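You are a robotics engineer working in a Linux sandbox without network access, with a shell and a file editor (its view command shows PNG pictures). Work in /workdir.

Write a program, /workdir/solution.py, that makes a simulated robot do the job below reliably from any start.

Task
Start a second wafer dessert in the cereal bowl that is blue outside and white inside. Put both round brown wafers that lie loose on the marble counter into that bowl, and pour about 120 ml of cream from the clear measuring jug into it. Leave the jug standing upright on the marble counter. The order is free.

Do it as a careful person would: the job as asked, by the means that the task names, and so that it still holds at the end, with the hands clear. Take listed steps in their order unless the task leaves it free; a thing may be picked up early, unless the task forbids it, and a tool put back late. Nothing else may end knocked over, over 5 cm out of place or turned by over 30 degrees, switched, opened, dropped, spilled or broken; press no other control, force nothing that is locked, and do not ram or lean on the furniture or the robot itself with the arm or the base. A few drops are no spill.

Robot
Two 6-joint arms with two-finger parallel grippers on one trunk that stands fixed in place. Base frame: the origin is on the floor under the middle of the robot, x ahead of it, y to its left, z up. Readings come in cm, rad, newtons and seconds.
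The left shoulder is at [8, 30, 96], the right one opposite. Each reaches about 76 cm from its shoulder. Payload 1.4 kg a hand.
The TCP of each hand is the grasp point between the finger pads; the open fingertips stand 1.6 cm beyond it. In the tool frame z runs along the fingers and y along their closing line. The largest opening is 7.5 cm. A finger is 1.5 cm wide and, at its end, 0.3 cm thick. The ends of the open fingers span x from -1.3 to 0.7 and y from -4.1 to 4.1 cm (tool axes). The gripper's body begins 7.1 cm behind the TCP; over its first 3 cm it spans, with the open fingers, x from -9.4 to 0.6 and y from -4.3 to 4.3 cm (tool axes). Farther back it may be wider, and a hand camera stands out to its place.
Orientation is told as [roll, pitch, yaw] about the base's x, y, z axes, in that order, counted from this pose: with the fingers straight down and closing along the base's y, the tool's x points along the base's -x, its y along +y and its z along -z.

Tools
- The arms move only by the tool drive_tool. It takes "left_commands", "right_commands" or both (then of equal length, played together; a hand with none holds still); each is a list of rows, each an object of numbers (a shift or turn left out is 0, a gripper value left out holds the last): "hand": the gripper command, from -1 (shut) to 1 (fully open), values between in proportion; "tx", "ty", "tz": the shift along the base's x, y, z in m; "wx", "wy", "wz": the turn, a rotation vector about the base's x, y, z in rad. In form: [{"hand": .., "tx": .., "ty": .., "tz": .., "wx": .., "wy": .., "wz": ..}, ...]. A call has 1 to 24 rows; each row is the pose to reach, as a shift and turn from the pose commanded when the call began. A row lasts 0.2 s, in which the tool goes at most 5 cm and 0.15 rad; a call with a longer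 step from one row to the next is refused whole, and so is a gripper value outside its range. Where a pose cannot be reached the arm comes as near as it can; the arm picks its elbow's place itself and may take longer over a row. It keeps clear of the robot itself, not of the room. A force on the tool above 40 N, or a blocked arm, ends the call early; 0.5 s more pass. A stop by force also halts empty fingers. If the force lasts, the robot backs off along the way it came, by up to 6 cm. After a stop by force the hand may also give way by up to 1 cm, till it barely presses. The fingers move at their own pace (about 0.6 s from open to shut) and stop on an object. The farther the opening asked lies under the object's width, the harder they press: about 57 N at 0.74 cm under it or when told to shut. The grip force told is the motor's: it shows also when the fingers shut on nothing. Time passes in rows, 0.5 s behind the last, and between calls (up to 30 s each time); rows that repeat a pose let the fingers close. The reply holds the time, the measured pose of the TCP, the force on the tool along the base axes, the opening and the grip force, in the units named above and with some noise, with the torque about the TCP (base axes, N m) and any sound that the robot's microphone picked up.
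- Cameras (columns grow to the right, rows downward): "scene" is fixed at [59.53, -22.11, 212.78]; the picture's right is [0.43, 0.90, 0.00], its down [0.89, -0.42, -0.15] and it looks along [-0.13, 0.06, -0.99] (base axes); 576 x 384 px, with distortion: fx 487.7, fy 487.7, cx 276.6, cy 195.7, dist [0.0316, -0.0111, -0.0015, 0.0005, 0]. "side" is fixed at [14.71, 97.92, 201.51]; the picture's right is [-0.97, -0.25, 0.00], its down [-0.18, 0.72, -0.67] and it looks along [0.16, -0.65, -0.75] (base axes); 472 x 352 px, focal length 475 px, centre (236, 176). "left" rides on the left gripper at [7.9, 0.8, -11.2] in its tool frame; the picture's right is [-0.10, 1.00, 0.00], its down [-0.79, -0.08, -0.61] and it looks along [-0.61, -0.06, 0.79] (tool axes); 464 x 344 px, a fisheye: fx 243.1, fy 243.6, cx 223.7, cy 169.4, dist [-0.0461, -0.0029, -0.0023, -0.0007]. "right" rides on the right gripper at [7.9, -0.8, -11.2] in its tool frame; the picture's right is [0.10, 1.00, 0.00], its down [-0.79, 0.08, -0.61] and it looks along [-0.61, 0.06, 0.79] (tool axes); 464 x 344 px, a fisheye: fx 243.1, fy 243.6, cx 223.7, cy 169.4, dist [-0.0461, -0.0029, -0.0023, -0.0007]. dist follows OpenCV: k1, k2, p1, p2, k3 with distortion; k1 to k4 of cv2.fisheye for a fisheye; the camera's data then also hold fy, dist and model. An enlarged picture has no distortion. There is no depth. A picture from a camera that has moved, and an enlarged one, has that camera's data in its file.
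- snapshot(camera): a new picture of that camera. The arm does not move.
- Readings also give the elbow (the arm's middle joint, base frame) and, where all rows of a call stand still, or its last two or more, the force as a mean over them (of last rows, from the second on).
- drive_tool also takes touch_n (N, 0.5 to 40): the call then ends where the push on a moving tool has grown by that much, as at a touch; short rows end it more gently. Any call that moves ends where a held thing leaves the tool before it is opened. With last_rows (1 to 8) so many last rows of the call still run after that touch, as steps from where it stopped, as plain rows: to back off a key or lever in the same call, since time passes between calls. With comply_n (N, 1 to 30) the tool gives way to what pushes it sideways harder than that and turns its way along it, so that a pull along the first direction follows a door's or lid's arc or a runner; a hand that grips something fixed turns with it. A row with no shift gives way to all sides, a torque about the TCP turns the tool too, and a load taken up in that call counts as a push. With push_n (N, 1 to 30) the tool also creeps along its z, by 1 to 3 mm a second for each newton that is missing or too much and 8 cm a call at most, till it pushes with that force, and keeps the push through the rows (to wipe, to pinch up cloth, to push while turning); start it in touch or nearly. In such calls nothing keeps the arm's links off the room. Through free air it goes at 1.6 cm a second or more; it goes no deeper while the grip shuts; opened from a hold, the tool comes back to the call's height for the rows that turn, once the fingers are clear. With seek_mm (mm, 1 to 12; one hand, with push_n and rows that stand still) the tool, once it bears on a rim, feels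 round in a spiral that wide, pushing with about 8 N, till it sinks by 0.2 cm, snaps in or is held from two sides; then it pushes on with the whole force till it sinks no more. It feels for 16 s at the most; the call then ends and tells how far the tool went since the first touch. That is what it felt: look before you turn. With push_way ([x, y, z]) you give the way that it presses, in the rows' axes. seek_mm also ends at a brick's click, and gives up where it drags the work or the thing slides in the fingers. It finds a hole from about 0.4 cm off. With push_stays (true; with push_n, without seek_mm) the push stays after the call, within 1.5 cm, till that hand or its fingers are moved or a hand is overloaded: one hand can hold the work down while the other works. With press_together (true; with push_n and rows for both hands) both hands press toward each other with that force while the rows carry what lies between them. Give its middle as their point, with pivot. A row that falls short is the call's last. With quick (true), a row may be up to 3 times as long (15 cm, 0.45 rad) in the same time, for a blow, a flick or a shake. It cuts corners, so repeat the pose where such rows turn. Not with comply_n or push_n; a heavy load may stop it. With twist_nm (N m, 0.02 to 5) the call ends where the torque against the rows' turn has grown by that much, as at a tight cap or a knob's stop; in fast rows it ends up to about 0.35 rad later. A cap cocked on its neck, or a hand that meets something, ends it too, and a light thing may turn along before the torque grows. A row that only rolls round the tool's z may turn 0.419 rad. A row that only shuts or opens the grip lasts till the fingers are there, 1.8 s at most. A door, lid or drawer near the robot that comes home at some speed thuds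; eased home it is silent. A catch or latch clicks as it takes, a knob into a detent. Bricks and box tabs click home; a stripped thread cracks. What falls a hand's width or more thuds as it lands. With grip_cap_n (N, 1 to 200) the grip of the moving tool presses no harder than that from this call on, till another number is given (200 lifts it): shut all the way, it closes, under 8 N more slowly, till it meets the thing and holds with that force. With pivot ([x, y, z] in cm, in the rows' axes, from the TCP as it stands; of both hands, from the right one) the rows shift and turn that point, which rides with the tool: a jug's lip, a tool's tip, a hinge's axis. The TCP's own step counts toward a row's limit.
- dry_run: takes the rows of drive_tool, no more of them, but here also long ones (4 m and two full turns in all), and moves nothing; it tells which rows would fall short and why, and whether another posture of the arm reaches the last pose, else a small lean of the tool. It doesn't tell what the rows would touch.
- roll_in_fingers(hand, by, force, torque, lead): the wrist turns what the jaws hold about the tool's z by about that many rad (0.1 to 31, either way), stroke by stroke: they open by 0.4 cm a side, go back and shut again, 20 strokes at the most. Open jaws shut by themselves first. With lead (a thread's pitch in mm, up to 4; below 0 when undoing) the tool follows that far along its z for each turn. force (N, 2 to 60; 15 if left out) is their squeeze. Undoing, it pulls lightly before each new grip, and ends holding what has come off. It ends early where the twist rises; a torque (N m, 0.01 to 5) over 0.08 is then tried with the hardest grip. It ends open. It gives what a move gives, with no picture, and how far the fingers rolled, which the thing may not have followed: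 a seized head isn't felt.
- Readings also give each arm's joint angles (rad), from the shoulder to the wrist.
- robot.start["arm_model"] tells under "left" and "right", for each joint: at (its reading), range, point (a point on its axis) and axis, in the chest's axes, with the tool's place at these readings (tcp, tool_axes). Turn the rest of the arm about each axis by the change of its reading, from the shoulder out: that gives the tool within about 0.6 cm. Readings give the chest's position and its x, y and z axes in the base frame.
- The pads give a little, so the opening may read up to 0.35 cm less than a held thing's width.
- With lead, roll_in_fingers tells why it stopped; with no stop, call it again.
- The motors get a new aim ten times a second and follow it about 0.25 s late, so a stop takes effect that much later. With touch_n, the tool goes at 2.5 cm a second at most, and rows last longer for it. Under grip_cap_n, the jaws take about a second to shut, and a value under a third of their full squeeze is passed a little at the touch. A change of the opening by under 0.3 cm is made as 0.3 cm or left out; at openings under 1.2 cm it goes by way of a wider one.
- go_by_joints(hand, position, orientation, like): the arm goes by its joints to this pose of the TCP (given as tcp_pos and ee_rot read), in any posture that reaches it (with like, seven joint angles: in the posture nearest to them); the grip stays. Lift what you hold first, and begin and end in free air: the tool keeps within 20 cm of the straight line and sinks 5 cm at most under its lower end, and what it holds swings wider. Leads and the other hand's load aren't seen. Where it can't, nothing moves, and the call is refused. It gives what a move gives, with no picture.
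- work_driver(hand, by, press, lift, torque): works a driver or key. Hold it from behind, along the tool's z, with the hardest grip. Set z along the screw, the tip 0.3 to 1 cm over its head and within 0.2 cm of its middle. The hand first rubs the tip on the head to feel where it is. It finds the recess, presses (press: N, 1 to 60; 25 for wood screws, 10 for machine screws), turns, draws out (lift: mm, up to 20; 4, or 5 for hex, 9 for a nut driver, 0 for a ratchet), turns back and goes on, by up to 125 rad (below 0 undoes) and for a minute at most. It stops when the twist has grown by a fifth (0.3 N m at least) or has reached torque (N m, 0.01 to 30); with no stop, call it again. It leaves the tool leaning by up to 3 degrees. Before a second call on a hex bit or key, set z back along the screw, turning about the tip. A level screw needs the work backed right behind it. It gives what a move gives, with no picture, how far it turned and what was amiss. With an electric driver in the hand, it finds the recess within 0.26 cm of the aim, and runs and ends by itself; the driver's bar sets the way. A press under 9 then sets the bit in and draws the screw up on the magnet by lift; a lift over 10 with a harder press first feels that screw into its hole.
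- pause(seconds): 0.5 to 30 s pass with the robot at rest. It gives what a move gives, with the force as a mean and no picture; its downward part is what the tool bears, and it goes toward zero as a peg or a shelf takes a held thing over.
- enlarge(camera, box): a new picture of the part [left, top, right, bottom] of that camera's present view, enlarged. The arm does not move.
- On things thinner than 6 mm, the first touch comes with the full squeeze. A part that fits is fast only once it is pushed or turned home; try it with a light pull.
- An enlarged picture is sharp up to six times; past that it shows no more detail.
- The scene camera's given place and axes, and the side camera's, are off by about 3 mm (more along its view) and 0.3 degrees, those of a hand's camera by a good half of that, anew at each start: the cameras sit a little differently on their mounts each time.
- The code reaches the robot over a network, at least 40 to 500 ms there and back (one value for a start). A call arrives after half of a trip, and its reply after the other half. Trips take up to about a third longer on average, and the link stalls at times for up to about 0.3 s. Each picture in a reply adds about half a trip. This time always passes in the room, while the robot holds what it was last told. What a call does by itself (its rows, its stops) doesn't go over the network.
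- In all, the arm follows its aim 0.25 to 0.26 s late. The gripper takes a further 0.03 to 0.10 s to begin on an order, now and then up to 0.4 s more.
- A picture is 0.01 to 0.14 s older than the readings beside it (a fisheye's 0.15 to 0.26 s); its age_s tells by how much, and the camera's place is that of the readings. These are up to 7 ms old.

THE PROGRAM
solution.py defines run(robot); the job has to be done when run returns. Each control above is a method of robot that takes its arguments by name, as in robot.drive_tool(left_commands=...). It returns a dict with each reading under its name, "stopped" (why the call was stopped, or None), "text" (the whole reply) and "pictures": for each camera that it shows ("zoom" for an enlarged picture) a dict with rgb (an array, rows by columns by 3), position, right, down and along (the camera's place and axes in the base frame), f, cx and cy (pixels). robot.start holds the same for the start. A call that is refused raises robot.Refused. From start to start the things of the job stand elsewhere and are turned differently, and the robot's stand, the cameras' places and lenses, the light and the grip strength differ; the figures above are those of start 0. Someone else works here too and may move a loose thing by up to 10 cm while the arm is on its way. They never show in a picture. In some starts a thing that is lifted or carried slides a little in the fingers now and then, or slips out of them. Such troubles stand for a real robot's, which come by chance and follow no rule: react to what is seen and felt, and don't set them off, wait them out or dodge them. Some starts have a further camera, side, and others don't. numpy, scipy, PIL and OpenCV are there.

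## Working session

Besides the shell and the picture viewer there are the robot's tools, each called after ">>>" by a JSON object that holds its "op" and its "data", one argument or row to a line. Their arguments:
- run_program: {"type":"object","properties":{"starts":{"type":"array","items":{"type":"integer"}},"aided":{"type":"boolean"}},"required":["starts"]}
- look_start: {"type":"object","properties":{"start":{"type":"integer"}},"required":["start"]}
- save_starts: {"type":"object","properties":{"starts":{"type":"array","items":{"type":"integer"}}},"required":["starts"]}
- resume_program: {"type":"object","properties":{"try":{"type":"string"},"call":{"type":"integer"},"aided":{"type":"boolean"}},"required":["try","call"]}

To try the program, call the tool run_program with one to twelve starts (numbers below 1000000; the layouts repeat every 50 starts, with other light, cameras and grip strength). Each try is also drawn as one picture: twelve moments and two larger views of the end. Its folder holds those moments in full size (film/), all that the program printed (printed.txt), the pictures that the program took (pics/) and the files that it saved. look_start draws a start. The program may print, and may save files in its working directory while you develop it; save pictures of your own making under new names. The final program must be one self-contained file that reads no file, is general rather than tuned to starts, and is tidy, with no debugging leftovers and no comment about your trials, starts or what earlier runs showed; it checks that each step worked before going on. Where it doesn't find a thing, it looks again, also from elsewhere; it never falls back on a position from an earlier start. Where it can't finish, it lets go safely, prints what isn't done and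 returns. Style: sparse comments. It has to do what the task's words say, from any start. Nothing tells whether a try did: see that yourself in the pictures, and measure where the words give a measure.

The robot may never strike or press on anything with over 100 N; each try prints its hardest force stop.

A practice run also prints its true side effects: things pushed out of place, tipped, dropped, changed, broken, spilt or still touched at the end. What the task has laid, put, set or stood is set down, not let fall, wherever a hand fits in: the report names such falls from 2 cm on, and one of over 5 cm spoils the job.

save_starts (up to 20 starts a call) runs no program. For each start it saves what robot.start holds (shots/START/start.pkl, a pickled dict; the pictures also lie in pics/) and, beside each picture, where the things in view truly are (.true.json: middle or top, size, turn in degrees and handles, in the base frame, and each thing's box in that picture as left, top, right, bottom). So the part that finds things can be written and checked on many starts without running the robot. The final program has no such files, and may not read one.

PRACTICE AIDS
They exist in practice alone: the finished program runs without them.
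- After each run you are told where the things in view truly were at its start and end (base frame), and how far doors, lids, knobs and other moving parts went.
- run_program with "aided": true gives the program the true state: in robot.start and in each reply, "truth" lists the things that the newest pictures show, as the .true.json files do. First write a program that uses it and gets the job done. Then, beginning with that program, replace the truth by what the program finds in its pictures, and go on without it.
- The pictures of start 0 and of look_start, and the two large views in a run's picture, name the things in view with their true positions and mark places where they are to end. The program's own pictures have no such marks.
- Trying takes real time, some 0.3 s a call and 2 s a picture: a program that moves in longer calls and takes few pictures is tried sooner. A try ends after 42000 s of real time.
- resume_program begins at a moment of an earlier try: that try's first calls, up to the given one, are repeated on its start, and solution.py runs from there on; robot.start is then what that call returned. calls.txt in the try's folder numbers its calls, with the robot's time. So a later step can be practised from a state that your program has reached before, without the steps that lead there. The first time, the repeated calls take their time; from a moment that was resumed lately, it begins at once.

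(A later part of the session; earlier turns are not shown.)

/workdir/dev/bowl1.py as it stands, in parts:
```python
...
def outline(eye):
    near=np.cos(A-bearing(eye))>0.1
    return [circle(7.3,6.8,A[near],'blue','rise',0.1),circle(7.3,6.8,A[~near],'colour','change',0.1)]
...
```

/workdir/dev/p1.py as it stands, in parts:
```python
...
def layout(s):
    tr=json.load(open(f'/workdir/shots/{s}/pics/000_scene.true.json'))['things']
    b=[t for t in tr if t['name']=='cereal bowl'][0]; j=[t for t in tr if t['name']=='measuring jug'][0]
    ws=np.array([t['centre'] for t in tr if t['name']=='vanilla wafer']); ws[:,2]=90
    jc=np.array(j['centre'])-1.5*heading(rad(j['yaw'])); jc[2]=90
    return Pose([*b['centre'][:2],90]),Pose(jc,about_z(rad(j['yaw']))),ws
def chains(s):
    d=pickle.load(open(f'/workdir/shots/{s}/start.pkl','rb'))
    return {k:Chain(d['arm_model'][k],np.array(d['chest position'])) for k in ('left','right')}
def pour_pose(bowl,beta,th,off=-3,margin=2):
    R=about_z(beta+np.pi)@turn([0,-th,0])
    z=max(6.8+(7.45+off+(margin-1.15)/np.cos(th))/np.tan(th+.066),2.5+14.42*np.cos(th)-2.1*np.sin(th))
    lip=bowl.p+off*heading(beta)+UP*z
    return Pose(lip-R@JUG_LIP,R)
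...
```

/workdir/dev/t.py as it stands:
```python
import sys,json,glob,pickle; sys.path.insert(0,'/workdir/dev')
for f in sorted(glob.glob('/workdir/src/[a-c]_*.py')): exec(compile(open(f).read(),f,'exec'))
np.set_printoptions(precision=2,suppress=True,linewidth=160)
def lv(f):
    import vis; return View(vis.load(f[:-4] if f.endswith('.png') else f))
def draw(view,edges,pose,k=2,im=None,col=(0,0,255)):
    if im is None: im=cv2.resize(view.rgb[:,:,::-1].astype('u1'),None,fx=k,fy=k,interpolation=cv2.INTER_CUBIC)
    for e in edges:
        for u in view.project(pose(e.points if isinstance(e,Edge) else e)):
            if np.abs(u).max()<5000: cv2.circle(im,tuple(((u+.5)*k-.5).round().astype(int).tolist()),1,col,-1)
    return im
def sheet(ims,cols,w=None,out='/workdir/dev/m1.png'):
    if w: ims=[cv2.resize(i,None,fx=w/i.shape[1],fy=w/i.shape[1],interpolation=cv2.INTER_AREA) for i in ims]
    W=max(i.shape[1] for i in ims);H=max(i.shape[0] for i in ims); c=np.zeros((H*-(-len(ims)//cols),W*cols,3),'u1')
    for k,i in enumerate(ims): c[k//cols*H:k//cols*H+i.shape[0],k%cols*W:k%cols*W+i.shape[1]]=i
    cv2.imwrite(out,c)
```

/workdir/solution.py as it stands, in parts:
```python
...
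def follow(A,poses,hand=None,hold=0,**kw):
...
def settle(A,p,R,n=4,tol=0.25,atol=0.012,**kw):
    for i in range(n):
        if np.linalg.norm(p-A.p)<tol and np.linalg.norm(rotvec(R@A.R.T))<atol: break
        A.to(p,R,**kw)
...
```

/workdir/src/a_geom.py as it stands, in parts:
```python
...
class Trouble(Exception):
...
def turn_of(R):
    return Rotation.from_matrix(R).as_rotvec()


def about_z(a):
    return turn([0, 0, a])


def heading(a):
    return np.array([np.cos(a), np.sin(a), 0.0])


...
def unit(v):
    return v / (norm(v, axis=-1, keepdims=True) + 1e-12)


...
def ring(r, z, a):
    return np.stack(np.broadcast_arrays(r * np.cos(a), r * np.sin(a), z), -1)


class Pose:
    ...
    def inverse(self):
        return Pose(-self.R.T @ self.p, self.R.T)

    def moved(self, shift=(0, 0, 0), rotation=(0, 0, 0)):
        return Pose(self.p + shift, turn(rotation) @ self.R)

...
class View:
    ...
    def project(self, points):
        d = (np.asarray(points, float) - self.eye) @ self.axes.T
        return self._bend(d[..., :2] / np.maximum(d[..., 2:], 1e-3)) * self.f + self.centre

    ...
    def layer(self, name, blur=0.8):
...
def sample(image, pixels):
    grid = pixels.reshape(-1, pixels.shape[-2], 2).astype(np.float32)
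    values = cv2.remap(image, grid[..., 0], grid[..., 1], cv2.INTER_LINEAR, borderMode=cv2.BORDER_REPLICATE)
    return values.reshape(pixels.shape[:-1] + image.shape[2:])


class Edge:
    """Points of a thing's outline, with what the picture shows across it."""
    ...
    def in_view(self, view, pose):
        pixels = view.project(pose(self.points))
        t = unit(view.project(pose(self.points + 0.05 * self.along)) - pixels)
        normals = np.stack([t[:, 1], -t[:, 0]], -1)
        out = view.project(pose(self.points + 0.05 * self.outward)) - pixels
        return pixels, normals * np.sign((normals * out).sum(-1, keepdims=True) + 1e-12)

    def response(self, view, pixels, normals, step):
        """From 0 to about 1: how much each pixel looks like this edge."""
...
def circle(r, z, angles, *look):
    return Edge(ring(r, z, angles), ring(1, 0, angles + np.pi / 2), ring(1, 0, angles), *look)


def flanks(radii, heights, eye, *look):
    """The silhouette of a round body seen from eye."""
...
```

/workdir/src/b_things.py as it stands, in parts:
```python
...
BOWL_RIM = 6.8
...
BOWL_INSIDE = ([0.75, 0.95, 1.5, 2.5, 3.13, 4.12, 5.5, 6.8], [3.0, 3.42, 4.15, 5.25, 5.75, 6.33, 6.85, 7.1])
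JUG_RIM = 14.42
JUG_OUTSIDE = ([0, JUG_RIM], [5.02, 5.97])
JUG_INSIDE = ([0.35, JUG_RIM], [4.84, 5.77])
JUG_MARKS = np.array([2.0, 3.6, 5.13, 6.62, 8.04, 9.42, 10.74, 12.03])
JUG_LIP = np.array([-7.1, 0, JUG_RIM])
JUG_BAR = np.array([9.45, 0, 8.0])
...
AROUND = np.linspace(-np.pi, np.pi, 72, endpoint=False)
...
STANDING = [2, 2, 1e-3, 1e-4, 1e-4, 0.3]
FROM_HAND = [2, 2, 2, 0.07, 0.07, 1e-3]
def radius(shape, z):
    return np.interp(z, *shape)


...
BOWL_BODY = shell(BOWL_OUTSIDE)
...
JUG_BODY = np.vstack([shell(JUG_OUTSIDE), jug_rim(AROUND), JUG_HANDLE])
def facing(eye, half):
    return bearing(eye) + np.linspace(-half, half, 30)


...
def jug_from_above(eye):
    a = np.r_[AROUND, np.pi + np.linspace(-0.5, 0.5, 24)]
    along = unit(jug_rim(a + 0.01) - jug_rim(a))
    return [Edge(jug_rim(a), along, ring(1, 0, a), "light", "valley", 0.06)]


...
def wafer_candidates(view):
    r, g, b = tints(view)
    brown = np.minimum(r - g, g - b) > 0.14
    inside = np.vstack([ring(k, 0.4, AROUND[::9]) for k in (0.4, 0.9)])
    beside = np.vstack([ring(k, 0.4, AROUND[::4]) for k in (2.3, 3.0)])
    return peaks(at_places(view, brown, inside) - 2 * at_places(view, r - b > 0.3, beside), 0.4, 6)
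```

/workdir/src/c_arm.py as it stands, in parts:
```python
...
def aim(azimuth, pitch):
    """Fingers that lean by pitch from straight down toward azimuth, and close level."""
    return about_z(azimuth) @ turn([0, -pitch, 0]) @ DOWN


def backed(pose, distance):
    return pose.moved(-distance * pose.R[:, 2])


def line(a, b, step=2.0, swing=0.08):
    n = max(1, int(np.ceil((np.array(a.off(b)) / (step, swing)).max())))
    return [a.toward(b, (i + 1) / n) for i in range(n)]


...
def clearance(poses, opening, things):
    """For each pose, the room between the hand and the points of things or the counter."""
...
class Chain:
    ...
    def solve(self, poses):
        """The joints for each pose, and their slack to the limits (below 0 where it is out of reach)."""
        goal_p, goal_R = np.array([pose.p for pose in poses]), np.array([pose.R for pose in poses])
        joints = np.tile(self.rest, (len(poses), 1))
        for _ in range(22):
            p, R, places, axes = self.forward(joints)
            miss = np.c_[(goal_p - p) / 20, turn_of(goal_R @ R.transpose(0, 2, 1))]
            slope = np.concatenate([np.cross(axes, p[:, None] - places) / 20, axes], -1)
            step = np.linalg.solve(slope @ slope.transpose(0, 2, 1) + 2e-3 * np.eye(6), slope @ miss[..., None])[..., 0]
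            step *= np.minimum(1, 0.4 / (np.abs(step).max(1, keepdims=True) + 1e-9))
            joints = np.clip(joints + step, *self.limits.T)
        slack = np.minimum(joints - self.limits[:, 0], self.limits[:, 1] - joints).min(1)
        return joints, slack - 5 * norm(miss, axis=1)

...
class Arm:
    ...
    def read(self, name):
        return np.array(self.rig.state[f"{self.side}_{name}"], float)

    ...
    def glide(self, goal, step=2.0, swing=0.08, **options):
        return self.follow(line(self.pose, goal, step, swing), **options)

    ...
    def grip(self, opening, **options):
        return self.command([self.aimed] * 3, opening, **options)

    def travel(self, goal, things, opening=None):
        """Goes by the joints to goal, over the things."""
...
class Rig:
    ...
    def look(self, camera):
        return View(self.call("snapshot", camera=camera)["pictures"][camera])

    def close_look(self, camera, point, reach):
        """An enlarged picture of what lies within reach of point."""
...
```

```bash
cd /workdir; python3 - <<'E'
s=open('src/c_arm.py').read()
old=s[s.index("            step = np.linalg.solve(slope @"):s.index("            step *= np.minimum")]
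new='''            pull = (slope @ miss[..., None])[..., 0]
            slope *= ~((joints <= self.limits[:, 0]) & (pull < 0) | (joints >= self.limits[:, 1]) & (pull > 0))[..., None]
            damping = (1e-3 + 0.5 * norm(miss, axis=1))[:, None, None] * np.eye(6)
            step = np.linalg.solve(slope @ slope.transpose(0, 2, 1) + damping, slope @ miss[..., None])[..., 0]
'''
s=s.replace(old,new)
open('src/c_arm.py','w').write(s)
E
cat > dev/p2.py <<'E'
from p1 import *
for s in (4,6,7,18,16,29,14,0,32):
    bowl,jug,ws=layout(s)
    for side in ('right','left'):
      C=chains(s)[side]
      print(s,side,bowl.p[:2],jug.p[:2]); betas=np.arange(10,121,10); ps=np.arange(-190,1,15); print('     ',' '.join(f'{b:5d}' for b in betas),'|',' '.join(f'{b:5d}' for b in ps))
      for p in (60,70,78):
        G=Pose(JUG_BAR,aim(np.pi/2,rad(p)))
        P=[pour_pose(bowl,rad(b),rad(th))*G for b in betas for th in (35,50,65,78)]
        q,sl=C.solve(P); q,s2=C.solve([Pose(jug.p,about_z(rad(y)))*G for y in ps])
        print(f'{p:5d}',' '.join(f'{x:5.2f}' if x>0 else '    .' for x in sl.reshape(-1,4).min(1)),'|',' '.join(f'{x:5.2f}' if x>0 else '    .'  for x in s2))
E
cd dev; time python3 p2.py
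```

```text
4 right [66.7 10.6] [ 57.8  -18.14]
         10    20    30    40    50    60    70    80    90   100   110   120 |  -190  -175  -160  -145  -130  -115  -100   -85   -70   -55   -40   -25   -10
   60     .     .     .     .     .     .     .     .     .     .     .     . |     .     .     .  0.52  0.70  0.97  1.16  1.25  1.08  0.83  0.44     .     .
   70     .     .     .     .     .     .     .     .     .     .     .     . |     .     .     .  0.34  0.56  0.89  0.97  1.05  1.17  0.89  0.65  0.09     .
   78     .     .     .     .     .     .     .     .     .     .     .     . |     .     .     .  0.20  0.48  0.84  0.84  0.91  0.98  0.84  0.58  0.35     .
4 left [66.7 10.6] [ 57.8  -18.14]
         10    20    30    40    50    60    70    80    90   100   110   120 |  -190  -175  -160  -145  -130  -115  -100   -85   -70   -55   -40   -25   -10
   60     .     .     .  0.33  0.47  0.41  0.13     .     .     .     .     . |     .     .  0.07     .     .     .     .     .     .     .     .     .     .
   70     .  0.12  0.32  0.54  0.74  0.73  0.52  0.16     .     .     .     . |  0.09  0.46  0.52  0.39     .     .     .     .     .     .     .     .     .
   78  0.04  0.24  0.46  0.69  0.72  0.71  0.70  0.39     .     .     .     . |  0.43  0.67  0.71  0.62  0.35     .     .     .     .     .     .     .     .
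6 right [69.3  9.8] [ 59.26 -11.26]
         10    20    30    40    50    60    70    80    90   100   110   120 |  -190  -175  -160  -145  -130  -115  -100   -85   -70   -55   -40   -25   -10
   60     .     .     .     .     .     .     .     .     .     .     .     . |     .     .     .  0.27  0.61  0.85  1.14  1.14  0.99  0.75  0.35     .     .
   70     .     .     .     .     .     .     .     .     .     .     .     . |     .     .     .  0.30  0.46  0.75  1.09  1.16  1.21  0.99  0.67  0.04     .
   78     .     .     .     .     .     .     .     .     .     .     .     . |     .     .     .  0.17  0.35  0.68  0.96  0.94  0.99  0.99  0.71  0.40     .
6 left [69.3  9.8] [ 59.26 -11.26]
         10    20    30    40    50    60    70    80    90   100   110   120 |  -190  -175  -160  -145  -130  -115  -100   -85   -70   -55   -40   -25   -10
   60     .     .     .     .  0.17  0.09     .     .     .     .     .     . |     .  0.38  0.49  0.42  0.13     .     .     .     .     .     .     .     .
   70     .     .  0.26  0.44  0.53  0.53  0.25     .     .     .     .     . |  0.30  0.69  0.78  0.74  0.55  0.14     .     .     .     .     .     .     .
   78     .  0.25  0.47  0.67  0.71  0.71  0.49  0.04     .     .     .     . |  0.34  0.64  0.95  0.90  0.74  0.43     .     .     .     .     .     .     .
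7 right [66.4  9.4] [ 60.88 -19.6 ]
         10    20    30    40    50    60    70    80    90   100   110   120 |  -190  -175  -160  -145  -130  -115  -100   -85   -70   -55   -40   -25   -10
   60     .     .     .     .     .     .     .     .     .     .     .     . |     .     .     .  0.54  0.74  1.02  1.20  1.10  0.90  0.59     .     .     .
   70     .     .     .     .     .     .     .     .     .     .     .     . |     .     .     .  0.37  0.62  0.94  1.10  1.20  1.12  0.86  0.45     .     .
   78     .     .     .     .     .     .     .     .  0.03  0.14  0.14     . |     .     .     .  0.24  0.54  0.89  0.93  0.95  1.04  0.82  0.56     .     .
7 left [66.4  9.4] [ 60.88 -19.6 ]
         10    20    30    40    50    60    70    80    90   100   110   120 |  -190  -175  -160  -145  -130  -115  -100   -85   -70   -55   -40   -25   -10
   60     .     .     .  0.34  0.48  0.38  0.07     .     .     .     .     . |     .     .     .     .     .     .     .     .     .     .     .     .     .
   70     .  0.14  0.35  0.56  0.73  0.70  0.48  0.08     .     .     .     . |     .     .  0.13     .     .     .     .     .     .     .     .     .     .
   78  0.06  0.27  0.49  0.71  0.72  0.71  0.66  0.34     .     .     .     . |     .  0.35  0.43  0.30     .     .     .     .     .     .     .     .     .
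18 right [66. 12.] [ 63.14 -11.97]
         10    20    30    40    50    60    70    80    90   100   110   120 |  -190  -175  -160  -145  -130  -115  -100   -85   -70   -55   -40   -25   -10
   60     .     .     .     .     .     .     .     .     .     .     .     . |     .     .     .  0.27  0.64  0.89  1.01  0.93  0.75  0.43     .     .     .
   70     .     .     .     .     .     .     .     .     .     .     .     . |     .     .     .  0.32  0.50  0.79  1.13  1.16  1.00  0.73  0.29     .     .
   78     .     .     .     .     .     .     .     .     .     .     .     . |     .     .     .  0.18  0.40  0.74  1.00  1.00  1.06  0.90  0.54     .     .
18 left [66. 12.] [ 63.14 -11.97]
         10    20    30    40    50    60    70    80    90   100   110   120 |  -190  -175  -160  -145  -130  -115  -100   -85   -70   -55   -40   -25   -10
   60     .     .     .  0.34  0.54  0.52  0.30     .     .     .     .     . |     .     .  0.04     .     .     .     .     .     .     .     .     .     .
   70     .  0.10  0.30  0.51  0.73  0.73  0.62  0.33     .     .     .     . |     .  0.34  0.50  0.45  0.19     .     .     .     .     .     .     .     .
   78     .  0.22  0.44  0.66  0.73  0.71  0.70  0.52  0.07     .     .     . |  0.10  0.58  0.69  0.66  0.47     .     .     .     .     .     .     .     .
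16 right [68.1 -0.3] [ 57.68 -27.9 ]
         10    20    30    40    50    60    70    80    90   100   110   120 |  -190  -175  -160  -145  -130  -115  -100   -85   -70   -55   -40   -25   -10
   60     .     .     .     .     .     .     .     .     .     .     .     . |     .     .  0.44  0.63  0.89  1.09  1.15  1.21  0.99  0.68  0.10     .     .
   70     .     .     .     .     .     .     .  0.08  0.25  0.32  0.03     . |     .     .  0.32  0.48  0.79  0.90  0.96  1.09  0.96  0.71  0.49     .     .
   78     .     .     .     .     .     .  0.27  0.43  0.51  0.52  0.37     . |     .     .  0.17  0.37  0.72  0.78  0.83  0.94  0.91  0.64  0.40     .     .
16 left [68.1 -0.3] [ 57.68 -27.9 ]
         10    20    30    40    50    60    70    80    90   100   110   120 |  -190  -175  -160  -145  -130  -115  -100   -85   -70   -55   -40   -25   -10
   60     .     .     .     .     .     .     .     .     .     .     .     . |     .     .     .     .     .     .     .     .     .     .     .     .     .
   70     .     .  0.08  0.24  0.29     .     .     .     .     .     .     . |     .     .     .     .     .     .     .     .     .     .     .     .     .
   78     .  0.27  0.42  0.49  0.50  0.28     .     .     .     .     .     . |     .     .     .     .     .     .     .     .     .     .     .     .     .
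29 right [66.8  2.4] [ 61.79 -23.18]
         10    20    30    40    50    60    70    80    90   100   110   120 |  -190  -175  -160  -145  -130  -115  -100   -85   -70   -55   -40   -25   -10
   60     .     .     .     .     .     .     .     .     .     .     .     . |     .     .  0.13  0.58  0.81  1.09  1.17  1.03  0.81  0.46     .     .     .
   70     .     .     .     .     .     .     .     .  0.22  0.30  0.14     . |     .     .  0.09  0.42  0.69  1.03  1.13  1.25  1.05  0.75  0.24     .     .
   78     .     .     .     .     .     .  0.20  0.39  0.49  0.52  0.44     . |     .     .     .  0.30  0.62  0.97  0.94  0.97  1.04  0.75  0.50     .     .
29 left [66.8  2.4] [ 61.79 -23.18]
         10    20    30    40    50    60    70    80    90   100   110   120 |  -190  -175  -160  -145  -130  -115  -100   -85   -70   -55   -40   -25   -10
   60     .     .     .  0.04  0.13     .     .     .     .     .     .     . |     .     .     .     .     .     .     .     .     .     .     .     .     .
   70     .  0.10  0.36  0.47  0.52  0.32     .     .     .     .     .     . |     .     .     .     .     .     .     .     .     .     .     .     .     .
   78  0.19  0.40  0.61  0.67  0.69  0.55  0.19     .     .     .     .     . |     .     .     .     .     .     .     .     .     .     .     .     .     .
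14 right [66.3  4.3] [ 60.4 -22.8]
         10    20    30    40    50    60    70    80    90   100   110   120 |  -190  -175  -160  -145  -130  -115  -100   -85   -70   -55   -40   -25   -10
   60     .     .     .     .     .     .     .     .     .     .     .     . |     .     .  0.14  0.57  0.79  1.08  1.24  1.11  0.90  0.58     .     .     .
   70     .     .     .     .     .     .     .     .  0.12  0.23  0.14     . |     .     .  0.07  0.41  0.68  1.02  1.07  1.18  1.07  0.81  0.41     .     .
   78     .     .     .     .     .     .  0.07  0.32  0.43  0.47  0.44     . |     .     .     .  0.29  0.61  0.91  0.92  0.95  1.04  0.75  0.50     .     .
14 left [66.3  4.3] [ 60.4 -22.8]
         10    20    30    40    50    60    70    80    90   100   110   120 |  -190  -175  -160  -145  -130  -115  -100   -85   -70   -55   -40   -25   -10
   60     .     .     .  0.21  0.32  0.02     .     .     .     .     .     . |     .     .     .     .     .     .     .     .     .     .     .     .     .
   70     .  0.23  0.44  0.57  0.62  0.48  0.13     .     .     .     .     . |     .     .     .     .     .     .     .     .     .     .     .     .     .
   78  0.15  0.37  0.59  0.73  0.72  0.68  0.39     .     .     .     .     . |     .  0.12  0.19     .     .     .     .     .     .     .     .     .     .
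0 right [58.   2.9] [ 46.01 -23.06]
         10    20    30    40    50    60    70    80    90   100   110   120 |  -190  -175  -160  -145  -130  -115  -100   -85   -70   -55   -40   -25   -10
   60     .     .     .     .     .     .     .  0.17  0.36  0.56  0.59  0.39 |     .     .  0.11  0.52  0.72  0.69  0.70  0.78  0.93  0.84  0.66  0.54  0.07
   70     .     .     .     .     .     .  0.12  0.32  0.53  0.75  0.73  0.68 |     .     .     .  0.33  0.57  0.51  0.52  0.60  0.75  0.74  0.52  0.37  0.07
   78     .     .     .     .     .  0.04  0.24  0.45  0.68  0.72  0.71  0.70 |     .     .     .  0.19  0.47  0.38  0.38  0.47  0.62  0.67  0.43  0.24     .
0 left [58.   2.9] [ 46.01 -23.06]
         10    20    30    40    50    60    70    80    90   100   110   120 |  -190  -175  -160  -145  -130  -115  -100   -85   -70   -55   -40   -25   -10
   60     .  0.16  0.35  0.56  0.77  0.62  0.38     .     .     .     .     . |  0.47  0.57  0.50  0.25     .     .     .     .     .     .     .     .     .
   70  0.10  0.30  0.52  0.75  0.73  0.71  0.64  0.32     .     .     .     . |  0.71  0.85  0.80  0.62  0.26     .     .     .     .     .     .     .     .
   78  0.22  0.44  0.67  0.72  0.71  0.70  0.69  0.49     .     .     .     . |  0.65  0.99  0.96  0.81  0.51     .     .     .     .     .     .     .     .
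32 right [55.9 12.5] [ 51.98 -23.26]
         10    20    30    40    50    60    70    80    90   100   110   120 |  -190  -175  -160  -145  -130  -115  -100   -85   -70   -55   -40   -25   -10
   60     .     .     .     .     .     .     .     .     .  0.13  0.31  0.16 |     .     .  0.19  0.55  0.77  0.88  0.91  1.01  1.10  0.86  0.68  0.26     .
   70     .     .     .     .     .     .     .  0.05  0.37  0.54  0.61  0.56 |     .     .  0.05  0.37  0.64  0.70  0.72  0.82  0.98  0.76  0.54  0.38     .
   78     .     .     .     .     .     .  0.08  0.29  0.51  0.73  0.72  0.71 |     .     .     .  0.23  0.55  0.57  0.59  0.69  0.86  0.70  0.46  0.26     .
32 left [55.9 12.5] [ 51.98 -23.26]
         10    20    30    40    50    60    70    80    90   100   110   120 |  -190  -175  -160  -145  -130  -115  -100   -85   -70   -55   -40   -25   -10
   60     .     .  0.17  0.37  0.58  0.76  0.73  0.70  0.53  0.18     .     . |     .  0.13  0.07     .     .     .     .     .     .     .     .     .     .
   70     .  0.11  0.32  0.55  0.75  0.73  0.71  0.69  0.67  0.42     .     . |  0.36  0.54  0.52  0.32     .     .     .     .     .     .     .     .     .
   78  0.03  0.23  0.46  0.70  0.72  0.71  0.70  0.69  0.68  0.53  0.06     . |  0.57  0.73  0.72  0.56  0.19     .     .     .     .     .     .     .     .
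real	0m0.963s
user	0m1.120s
sys	0m0.044s
```

```bash
cd /workdir
cat >> src/b_things.py <<'E'


def jug_marks():
    a = [rad(np.linspace(-109.5, -94 if i % 2 else -101.5, 8 if i % 2 else 5)) for i in range(8)]
    z, a = np.repeat(JUG_MARKS, [len(part) for part in a]), np.concatenate(a)
    return Edge(ring(radius(JUG_OUTSIDE, z), z, a), ring(1, 0, a + np.pi / 2), ring(0, 1, a), "red", "ridge", 0.04)


def jug_from_aside(eye):
    z, low = np.linspace(3, 13.5, 22), np.linspace(0.5, 2.2, 10)
    return [jug_marks(), circle(4.85, 0.35, facing(eye, 1.1), "light", "fall", 0.1),
            flanks(radius(JUG_INSIDE, low), low, eye, "colour", "change", 0.1),
            flanks(radius(JUG_OUTSIDE, z), z, eye, "colour", "change", 0.2)] + jug_from_above(eye)


def cavity():
    z = np.arange(0.4, JUG_RIM, 0.1)
    r, a = np.sqrt((np.arange(400) + 0.5) / 400), np.arange(400) * 2.39996
    wall = radius(JUG_INSIDE, z)[:, None]
    return ring(wall * r, z[:, None], a + 7 * z[:, None]).reshape(-1, 3), np.repeat(np.pi * wall ** 2 * 0.1 / 400, 400)


JUG_CELLS, JUG_CELL_SIZES = cavity()


def cream_volume(up, height):
    """What the jug holds under the plane at height along up, in the jug's frame."""
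    return JUG_CELL_SIZES @ np.clip((height - JUG_CELLS @ up) / 0.2 + 0.5, 0, 1)


def cream_height(up, volume):
    heights = JUG_CELLS @ up
    order = np.argsort(heights)
    return np.interp(volume, np.cumsum(JUG_CELL_SIZES[order]), heights[order])


def shore(up, height):
    """Where that plane meets the jug's wall and floor, in order round the surface."""
    a = np.linspace(0, 2 * np.pi, 720, endpoint=False)
    across = ring(1, 0, a) @ up
    z = (height - 4.817 * across) / (up[2] + 0.066 * across)
    points = ring(radius(JUG_INSIDE, z), z, a)
    dry = z < JUG_INSIDE[0][0]
    down = unit(up * [1, 1, 0])
    points[dry, 2] = JUG_INSIDE[0][0]
    points[dry] += np.outer((height - points[dry] @ up) / (down @ up + 1e-9), down)
    run = np.r_[0, np.cumsum(norm(np.diff(points, axis=0), axis=1))]
    return points[np.searchsorted(run, np.linspace(0, run[-1], 100, endpoint=False))]
E
cat > dev/j3.py <<'E'
from t import *
import re
def toolpose(v,side='right'):
    s=-1 if side=='right' else 1
    M=Pose([7.9,.8*s,-11.2],Rotation.from_matrix(np.array([[-.1*s,1,0],[-.79,-.08*s,-.61],[-.61,-.06*s,.79]]).T).as_matrix())
    return Pose(v.eye,v.axes.T)*M.inverse()
if __name__=='__main__':
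  v=lv('/workdir/runs/006_start2/pics/012_right'); T=toolpose(v)
  G=Pose(JUG_BAR,aim(np.pi/2,rad(60))); G=backed(G,-1)
  J0=T*G.inverse()
  J,q=fit(v,jug_from_aside,J0,[1,1,1,.07,.07,.03],search=1.5); print(J.p,J0.p,np.degrees(turn_of(J.R@J0.R.T)),q)
  K=T.inverse()*J; print(K.inverse().p)
  ims=[draw(v,jug_from_aside(J.inverse()(v.eye)),J,k=2)]
  for f,V in (('030',378),('041',220),('051',130)):
    v=lv(f'/workdir/runs/006_start2/pics/{f}_right'); J=toolpose(v)*K; up=J.R[2]
    print(np.degrees(J.lean),up,cream_volume(up,JUG_LIP@up))
    im=draw(v,[jug_marks()],J,k=2)
    ims.append(draw(v,[shore(up,cream_height(up,V))],J,im=im,col=(0,160,0)))
  sheet(ims,2)
E
cd dev; python3 j3.py
```

```text
[ 48.7  -21.55  89.49] [ 48.31 -20.84  90.29] [-2.28  2.85  0.04] [np.float64(0.7692307692307693), np.float64(0.9), np.float64(0.75), np.float64(0.5681818181818182), np.float64(0.14583333333333334)]
[9.11 0.05 7.91]
62.1266046993421 [0.88 0.1  0.47] 201.0758760711391
68.03046678035115 [0.92 0.09 0.37] 102.44710412444756
73.95290527348853 [0.95 0.11 0.28] 33.34813136464508
```

View /workdir/dev/m1.png

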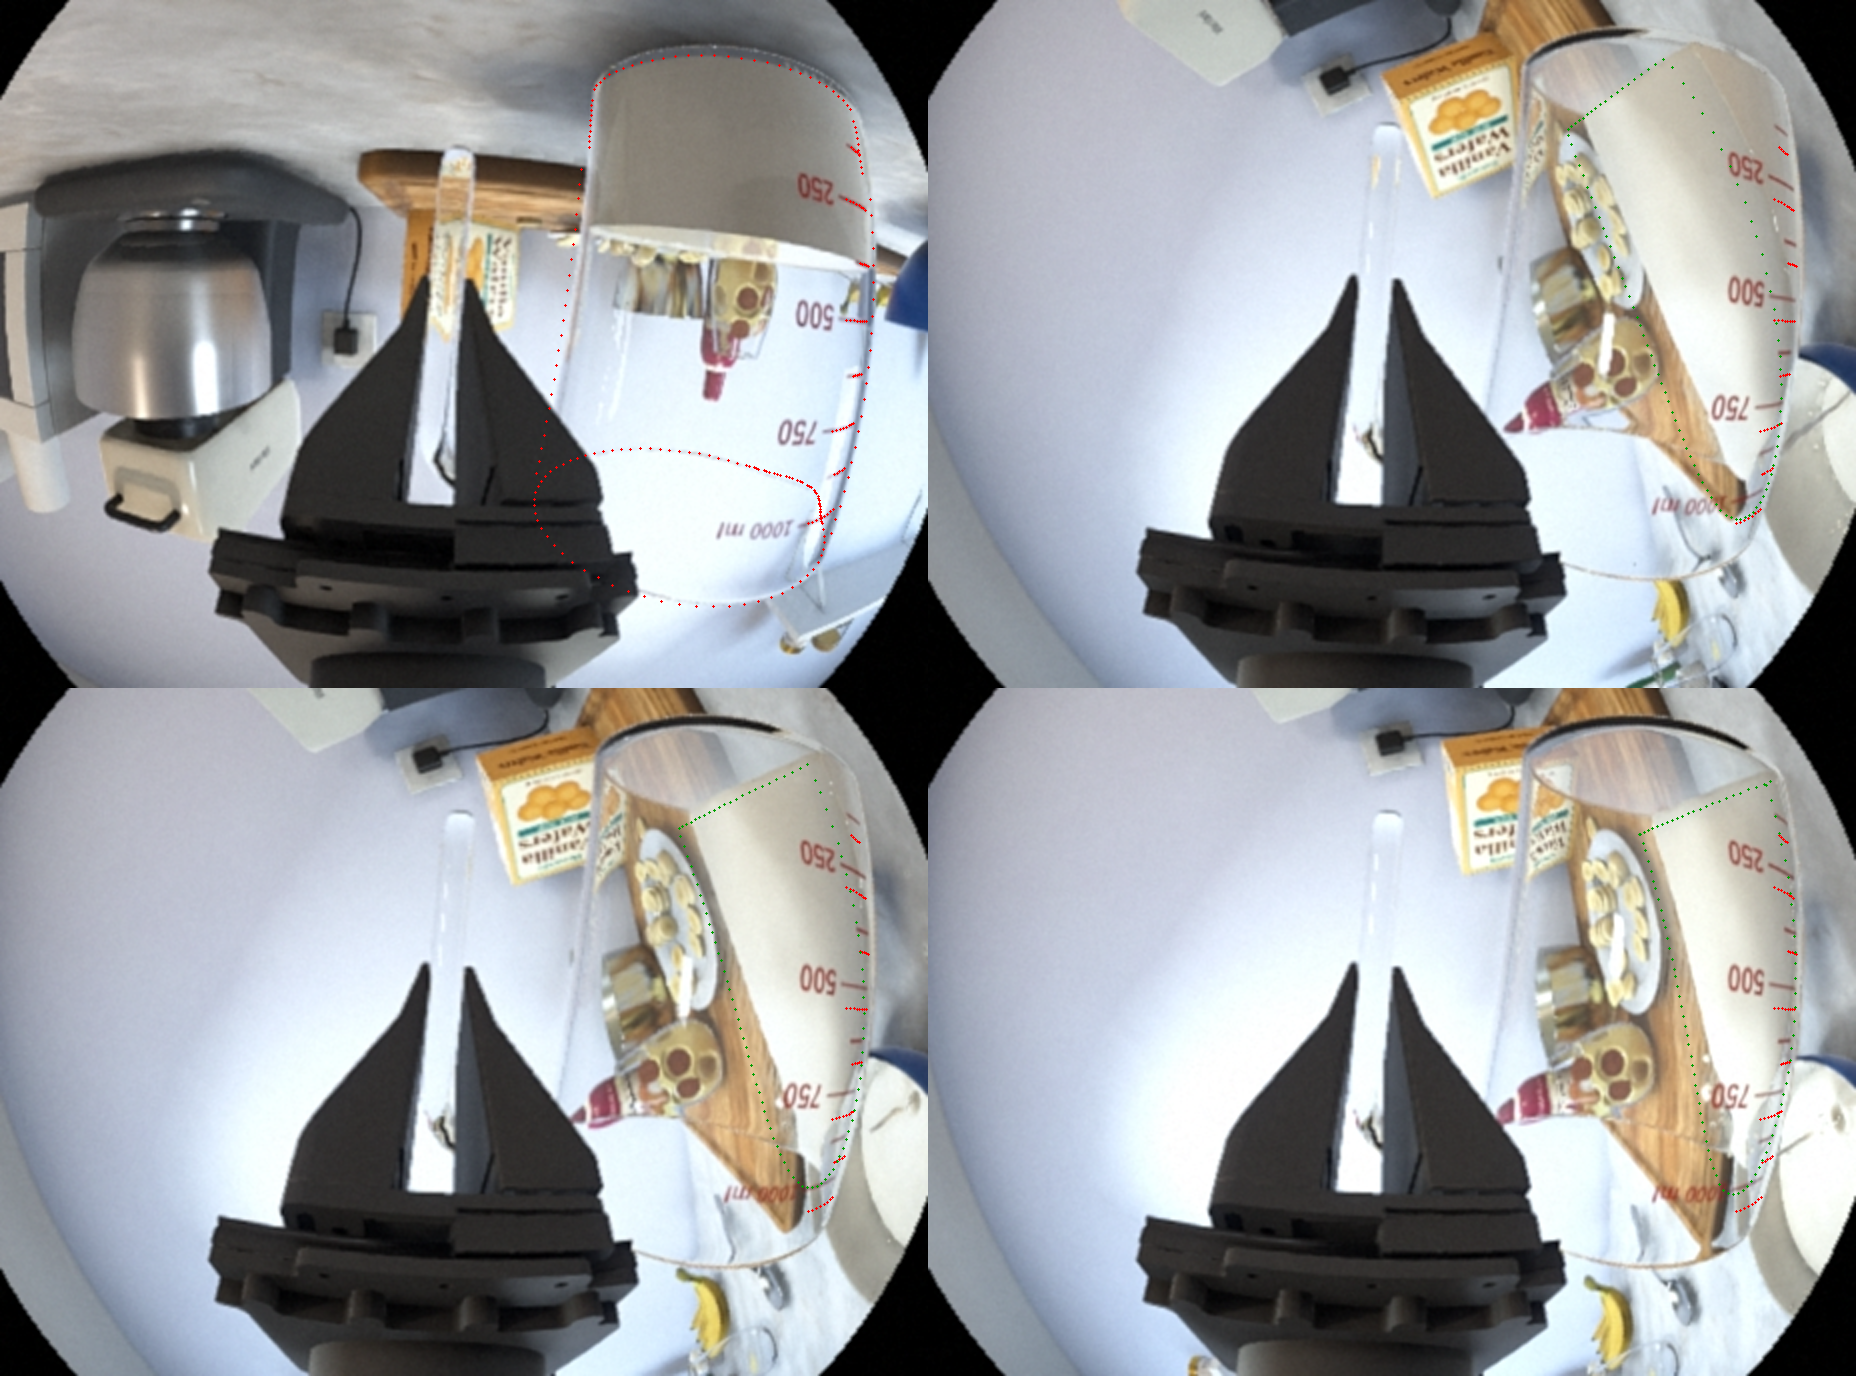

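```bash
cd /workdir; cat >> src/b_things.py <<'E'


def fit_bowl(view, place):
    bowl, (rim,) = fit(view, bowl_from_above, Pose(place), STANDING, search=2.0)
    r, g, b = view.layer("colour", 0.3).transpose(2, 0, 1)
    across = view.project(bowl(ring(np.linspace(6.6, 8.2, 17), BOWL_RIM, AROUND[:, None])))
    blueness = sample(b - r, across)
    blue = np.mean(blueness.max(1) - np.maximum(blueness[:, 0], np.minimum(blueness[:, -1], 0.3)) > 0.08)
    return bowl, min(rim, 2 * blue)


def fit_jug(view, place):
    place = fit(view, lambda eye: [circle(5.88, JUG_RIM, AROUND, "light", "valley", 0.06)], Pose(place), STANDING, 2.0)[0].p
    rim = jug_from_above(None)[0]
    turned = [Pose(place, about_z(a)) for a in AROUND]
    scores = [rim.response(view, *(part[None] for part in rim.in_view(view, pose)), 2.0).sum() for pose in turned]
    jug, (share,) = fit(view, jug_from_above, turned[np.argmax(scores)], STANDING, spans=(0.4, 0.3, 0.2, 0.15))
    return jug, share
E
cat > src/d_job.py <<'E'


FINGERTIP = np.array([0.55, 0, 1.6])
WAFER_OPENING = 4.8
WAFER_GRIP = 5


def pinch(point, azimuth, pitch):
    """The hand with the lowest corners of its fingertips at point's two sides."""
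    R = aim(azimuth, pitch)
    return Pose(point - R @ FINGERTIP - 0.25 * heading(azimuth), R)


class Job:
    def __init__(self, robot):
        self.rig = Rig(robot)
        self.arms = list(self.rig.arms.values())
        self.bowl = self.jug = None
        self.wafers = []
        self.placed = []

    def things(self):
        return np.vstack([np.zeros((0, 3))] + [pose(body) for pose, body in ((self.bowl, BOWL_BODY), (self.jug, JUG_BODY)) if pose])

    def merits(self, arm, paths, opening, things=None):
        """How well each path suits the arm, by its slack in the joints and its room."""
        poses = [pose for path in paths for pose in path]
        slack = arm.chain.solve(poses)[1].reshape(len(paths), -1).min(1)
        room = clearance(poses, opening, self.things() if things is None else things).reshape(len(paths), -1).min(1)
        return np.where((slack > 0.06) & (room > 0.3), 6 * np.minimum(slack, 0.35) + 1.5 * np.minimum(room, 2.0), -np.inf)

    def park(self, arm):
        side = 1 if arm.side == "left" else -1
        goal = Pose([26, 42 * side, 110], aim(0.3 * side, rad(30)))
        if arm.pose.off(goal)[0] > 4:
            arm.travel(goal, self.things())

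    def locate(self, view, candidates, refine, known):
        """Finds a thing in the scene camera's view, and measures it in an enlarged picture."""
        places = candidates(view)
        if known and len(places) and gap(places[0], known.p) < 1.0:
            return known
        for place in places:
            pose, share = refine(self.rig.close_look("scene", place + 8 * UP, 11), place)
            note("locate", refine.__name__, pose.p, np.degrees(pose.yaw), share)
            if share > 0.4:
                return pose

    def survey(self):
        view = self.rig.look("scene")
        self.bowl = self.locate(view, bowl_candidates, fit_bowl, self.bowl)
        self.jug = self.locate(view, jug_candidates, fit_jug, self.jug)
        if not (self.bowl and self.jug):
            raise Trouble("the bowl or the jug isn't found")
        self.wafers = [place for place in wafer_candidates(view) if gap(place, self.bowl.p) > 7]
        note("wafers", self.wafers)

    def sight(self, arm, outline, expected, spread, reach, search, middle=0.0):
        """The thing's pose in the frame of the arm's own readings, by its hand camera."""
        view = self.rig.close_look(arm.side, expected(UP * middle), reach + search)
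        pose, shares = fit(view, outline, expected, spread, search)
        note("sight", outline.__name__, pose.p, pose.p - expected.p, np.degrees(turn_of(pose.R @ expected.R.T)), np.array(shares))
        return pose, shares

    def plan_release(self, arm, held_pitch):
        options, costs = [], []
        for azimuth in rad(np.arange(-90, 91, 15)):
            for pitch in rad(np.arange(15, 71, 5)):
                for ahead in (-1.6, 1.6):
                    for drop in (0.5, 1.1, 1.7, 3.0):
                        spot = ahead * heading(azimuth)
                        taken = any(gap(spot, other) < 2.9 for other in self.placed)
                        height = BOWL_INSIDE[0][0] + drop + 0.7 * taken + 1.4 * abs(np.sin(pitch - held_pitch))
                        options.append((spot, pinch(spot + height * UP, azimuth, pitch)))
                        costs.append(1.5 * height + 3 * (drop > 2))
        paths = [[self.bowl * hand, self.over_bowl(self.bowl, hand)] for _, hand in options]
        merits = self.merits(arm, paths, 3.8) - costs
        return merits.max(), *options[merits.argmax()]

    @staticmethod
    def over_bowl(bowl, hand):
        return backed(bowl * hand, 2.0).moved((BOWL_RIM + 2.5 - hand.p[2]) * UP)

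    def plan_wafer(self, wafer):
        options = [(azimuth, pitch) for azimuth in rad(np.arange(-90, 91, 10)) for pitch in rad(np.arange(10, 56, 5))]
        hands = [pinch(wafer, *option) for option in options]
        paths = [[hand.moved(height * UP) for height in (0, 3, 6)] for hand in hands]
        plans = []
        for arm in self.arms:
            merits = self.merits(arm, paths, WAFER_OPENING) - [4 * abs(pitch - 0.4) for _, pitch in options]
            azimuth, pitch = options[merits.argmax()]
            plans.append((merits.max() + self.plan_release(arm, pitch)[0], arm, azimuth, pitch))
        merit, arm, azimuth, pitch = max(plans, key=lambda plan: plan[0])
        note("plan", [(p[0], p[1].side, *np.degrees(p[2:])) for p in plans])
        if merit == -np.inf:
            raise Trouble("a wafer is out of reach")
        return arm, azimuth, pitch

    def move_wafer(self, place):
        arm, azimuth, pitch = self.plan_wafer(place)
        hand = pinch(np.zeros(3), azimuth, pitch)
        wafer = Pose(place)
        arm.travel((wafer * hand).moved(6 * UP), self.things(), WAFER_OPENING)
        for height, search in ((6, 3.0), (2, 1.0)):
            arm.settle((wafer * hand).moved(height * UP), near=(0.8, 0.03) if height > 2 else (0.25, 0.02))
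            wafer, shares = self.sight(arm, wafer_outline, wafer, FROM_HAND, 2.0, search)
            if np.mean(shares) < 0.4:
                raise Trouble("a wafer isn't where it was seen")
        goal = wafer * hand
        arm.settle(goal.moved(1.2 * UP), near=(0.2, 0.02))
        arm.glide(goal.moved(-0.6 * UP), 0.4)
        note("down", arm.pose.p - goal.p, np.degrees(turn_of(arm.pose.R @ goal.R.T)))
        self.rig.close_look(arm.side, wafer.p, 4)
        arm.grip(0, grip_cap_n=WAFER_GRIP)
        note("shut", arm.width, arm.read("finger_force"))
        arm.glide(goal.moved(3 * UP), 0.7)
        note("lifted", arm.width, arm.pose.p - goal.p)
        self.rig.close_look(arm.side, arm.pose.p, 4)
        if not 2.0 < arm.width < 3.3:
            raise Trouble("a wafer isn't held")
        _, spot, hand = self.plan_release(arm, pitch)
        note("release", spot, hand.p, np.degrees(np.arccos(-hand.R[2, 2])))
        arm.travel(self.over_bowl(self.bowl, hand), self.things())
        bowl, shares = self.sight(arm, bowl_from_aside, self.bowl, FROM_HAND, 8, 3.5, 5)
        if np.mean(shares) < 0.4:
            raise Trouble("the bowl isn't where it was seen")
        arm.settle(self.over_bowl(bowl, hand), near=(0.4, 0.03))
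        arm.settle((bowl * hand).moved(2 * UP), near=(0.4, 0.03), tries=1)
        bowl, shares = self.sight(arm, bowl_from_aside, bowl, FROM_HAND, 8, 1.0, 5)
        arm.settle(bowl * hand, near=(0.3, 0.03), tries=2, step=0.6)
        note("low", arm.pose.p - (bowl * hand).p, arm.width)
        arm.grip(3.8)
        self.placed.append(spot)
        arm.glide(self.over_bowl(bowl, hand), 1.5)
        self.park(arm)

    def work(self):
        for arm in self.arms:
            here = arm.pose
            clear = here.moved([-3, 0, 0])
            arm.follow(line(here, clear) + line(clear, clear.moved(max(0, 104 - here.p[2]) * UP), 3.5))
            self.park(arm)
        self.survey()
        for _ in range(4):
            if not self.wafers:
                break
            try:
                self.move_wafer(self.wafers[0])
            except Trouble as trouble:
                print(trouble)
                for arm in self.arms:
                    arm.glide(arm.pose.moved(3 * UP), opening=4.8)
                    self.park(arm)
            self.survey()


def run(robot):
    Job(robot).work()
E
cat > dev/debug.py <<'E'


# ---- dev only ----
np.set_printoptions(precision=2, suppress=True, linewidth=200)
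_rig = []
def _fmt(a):
    if isinstance(a, (float, np.floating)): return f"{a:.2f}"
    if isinstance(a, (list, tuple)): return "[" + " ".join(_fmt(x) for x in a) + "]"
    return str(a)
def note(*a):
    r = _rig[0]
    print(f"#{r.n} t{r.state['clock']:.0f}", *map(_fmt, a))
_init, _call = Rig.__init__, Rig.call
def _i(self, robot):
    _rig[:] = [self]; self.n = 0; self.last = {}; _init(self, robot)
def _c(self, name, **k):
    r = _call(self, name, **k); self.n += 1
    if r["stopped"]: note("STOPPED", r["stopped"])
    if "sound" in r["text"].lower() or "heard" in r["text"].lower(): note("SOUND", [l for l in r["text"].splitlines() if "sound" in l.lower() or "heard" in l.lower()])
    seen = {}
    for t in r.get("truth", []):
        if t["name"] in ("vanilla wafer", "cereal bowl", "measuring jug") and (t["name"] != "vanilla wafer" or t["centre"][0] < 76):
            seen.setdefault(t["name"], []).append(t)
    for n, ts in seen.items():
        for t in ts:
            key = np.r_[t["centre"], t.get("tilt", 0) / 5, (t.get("yaw", 0) / 10 if "jug" in n else 0)]
            old = self.last.setdefault(n, [])
            if not any(np.abs(key - o).max() < 0.25 for o in old[-4:]):
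                old.append(key); note("      TRUE", n, t["centre"], "yaw", t.get("yaw"), "tilt", t.get("tilt"))
    return r
Rig.__init__, Rig.call = _i, _c
E
cat > dev/build.sh <<'E'
#!/bin/sh
# build.sh [extra dev file...]  -> solution.py with debug hooks
cd /workdir; cat src/[a-z]_*.py dev/debug.py "$@" > solution.py; python3 -c "import ast;ast.parse(open('solution.py').read())" && wc -l solution.py
E
chmod +x dev/build.sh; dev/build.sh
```

```text
809 solution.py
```

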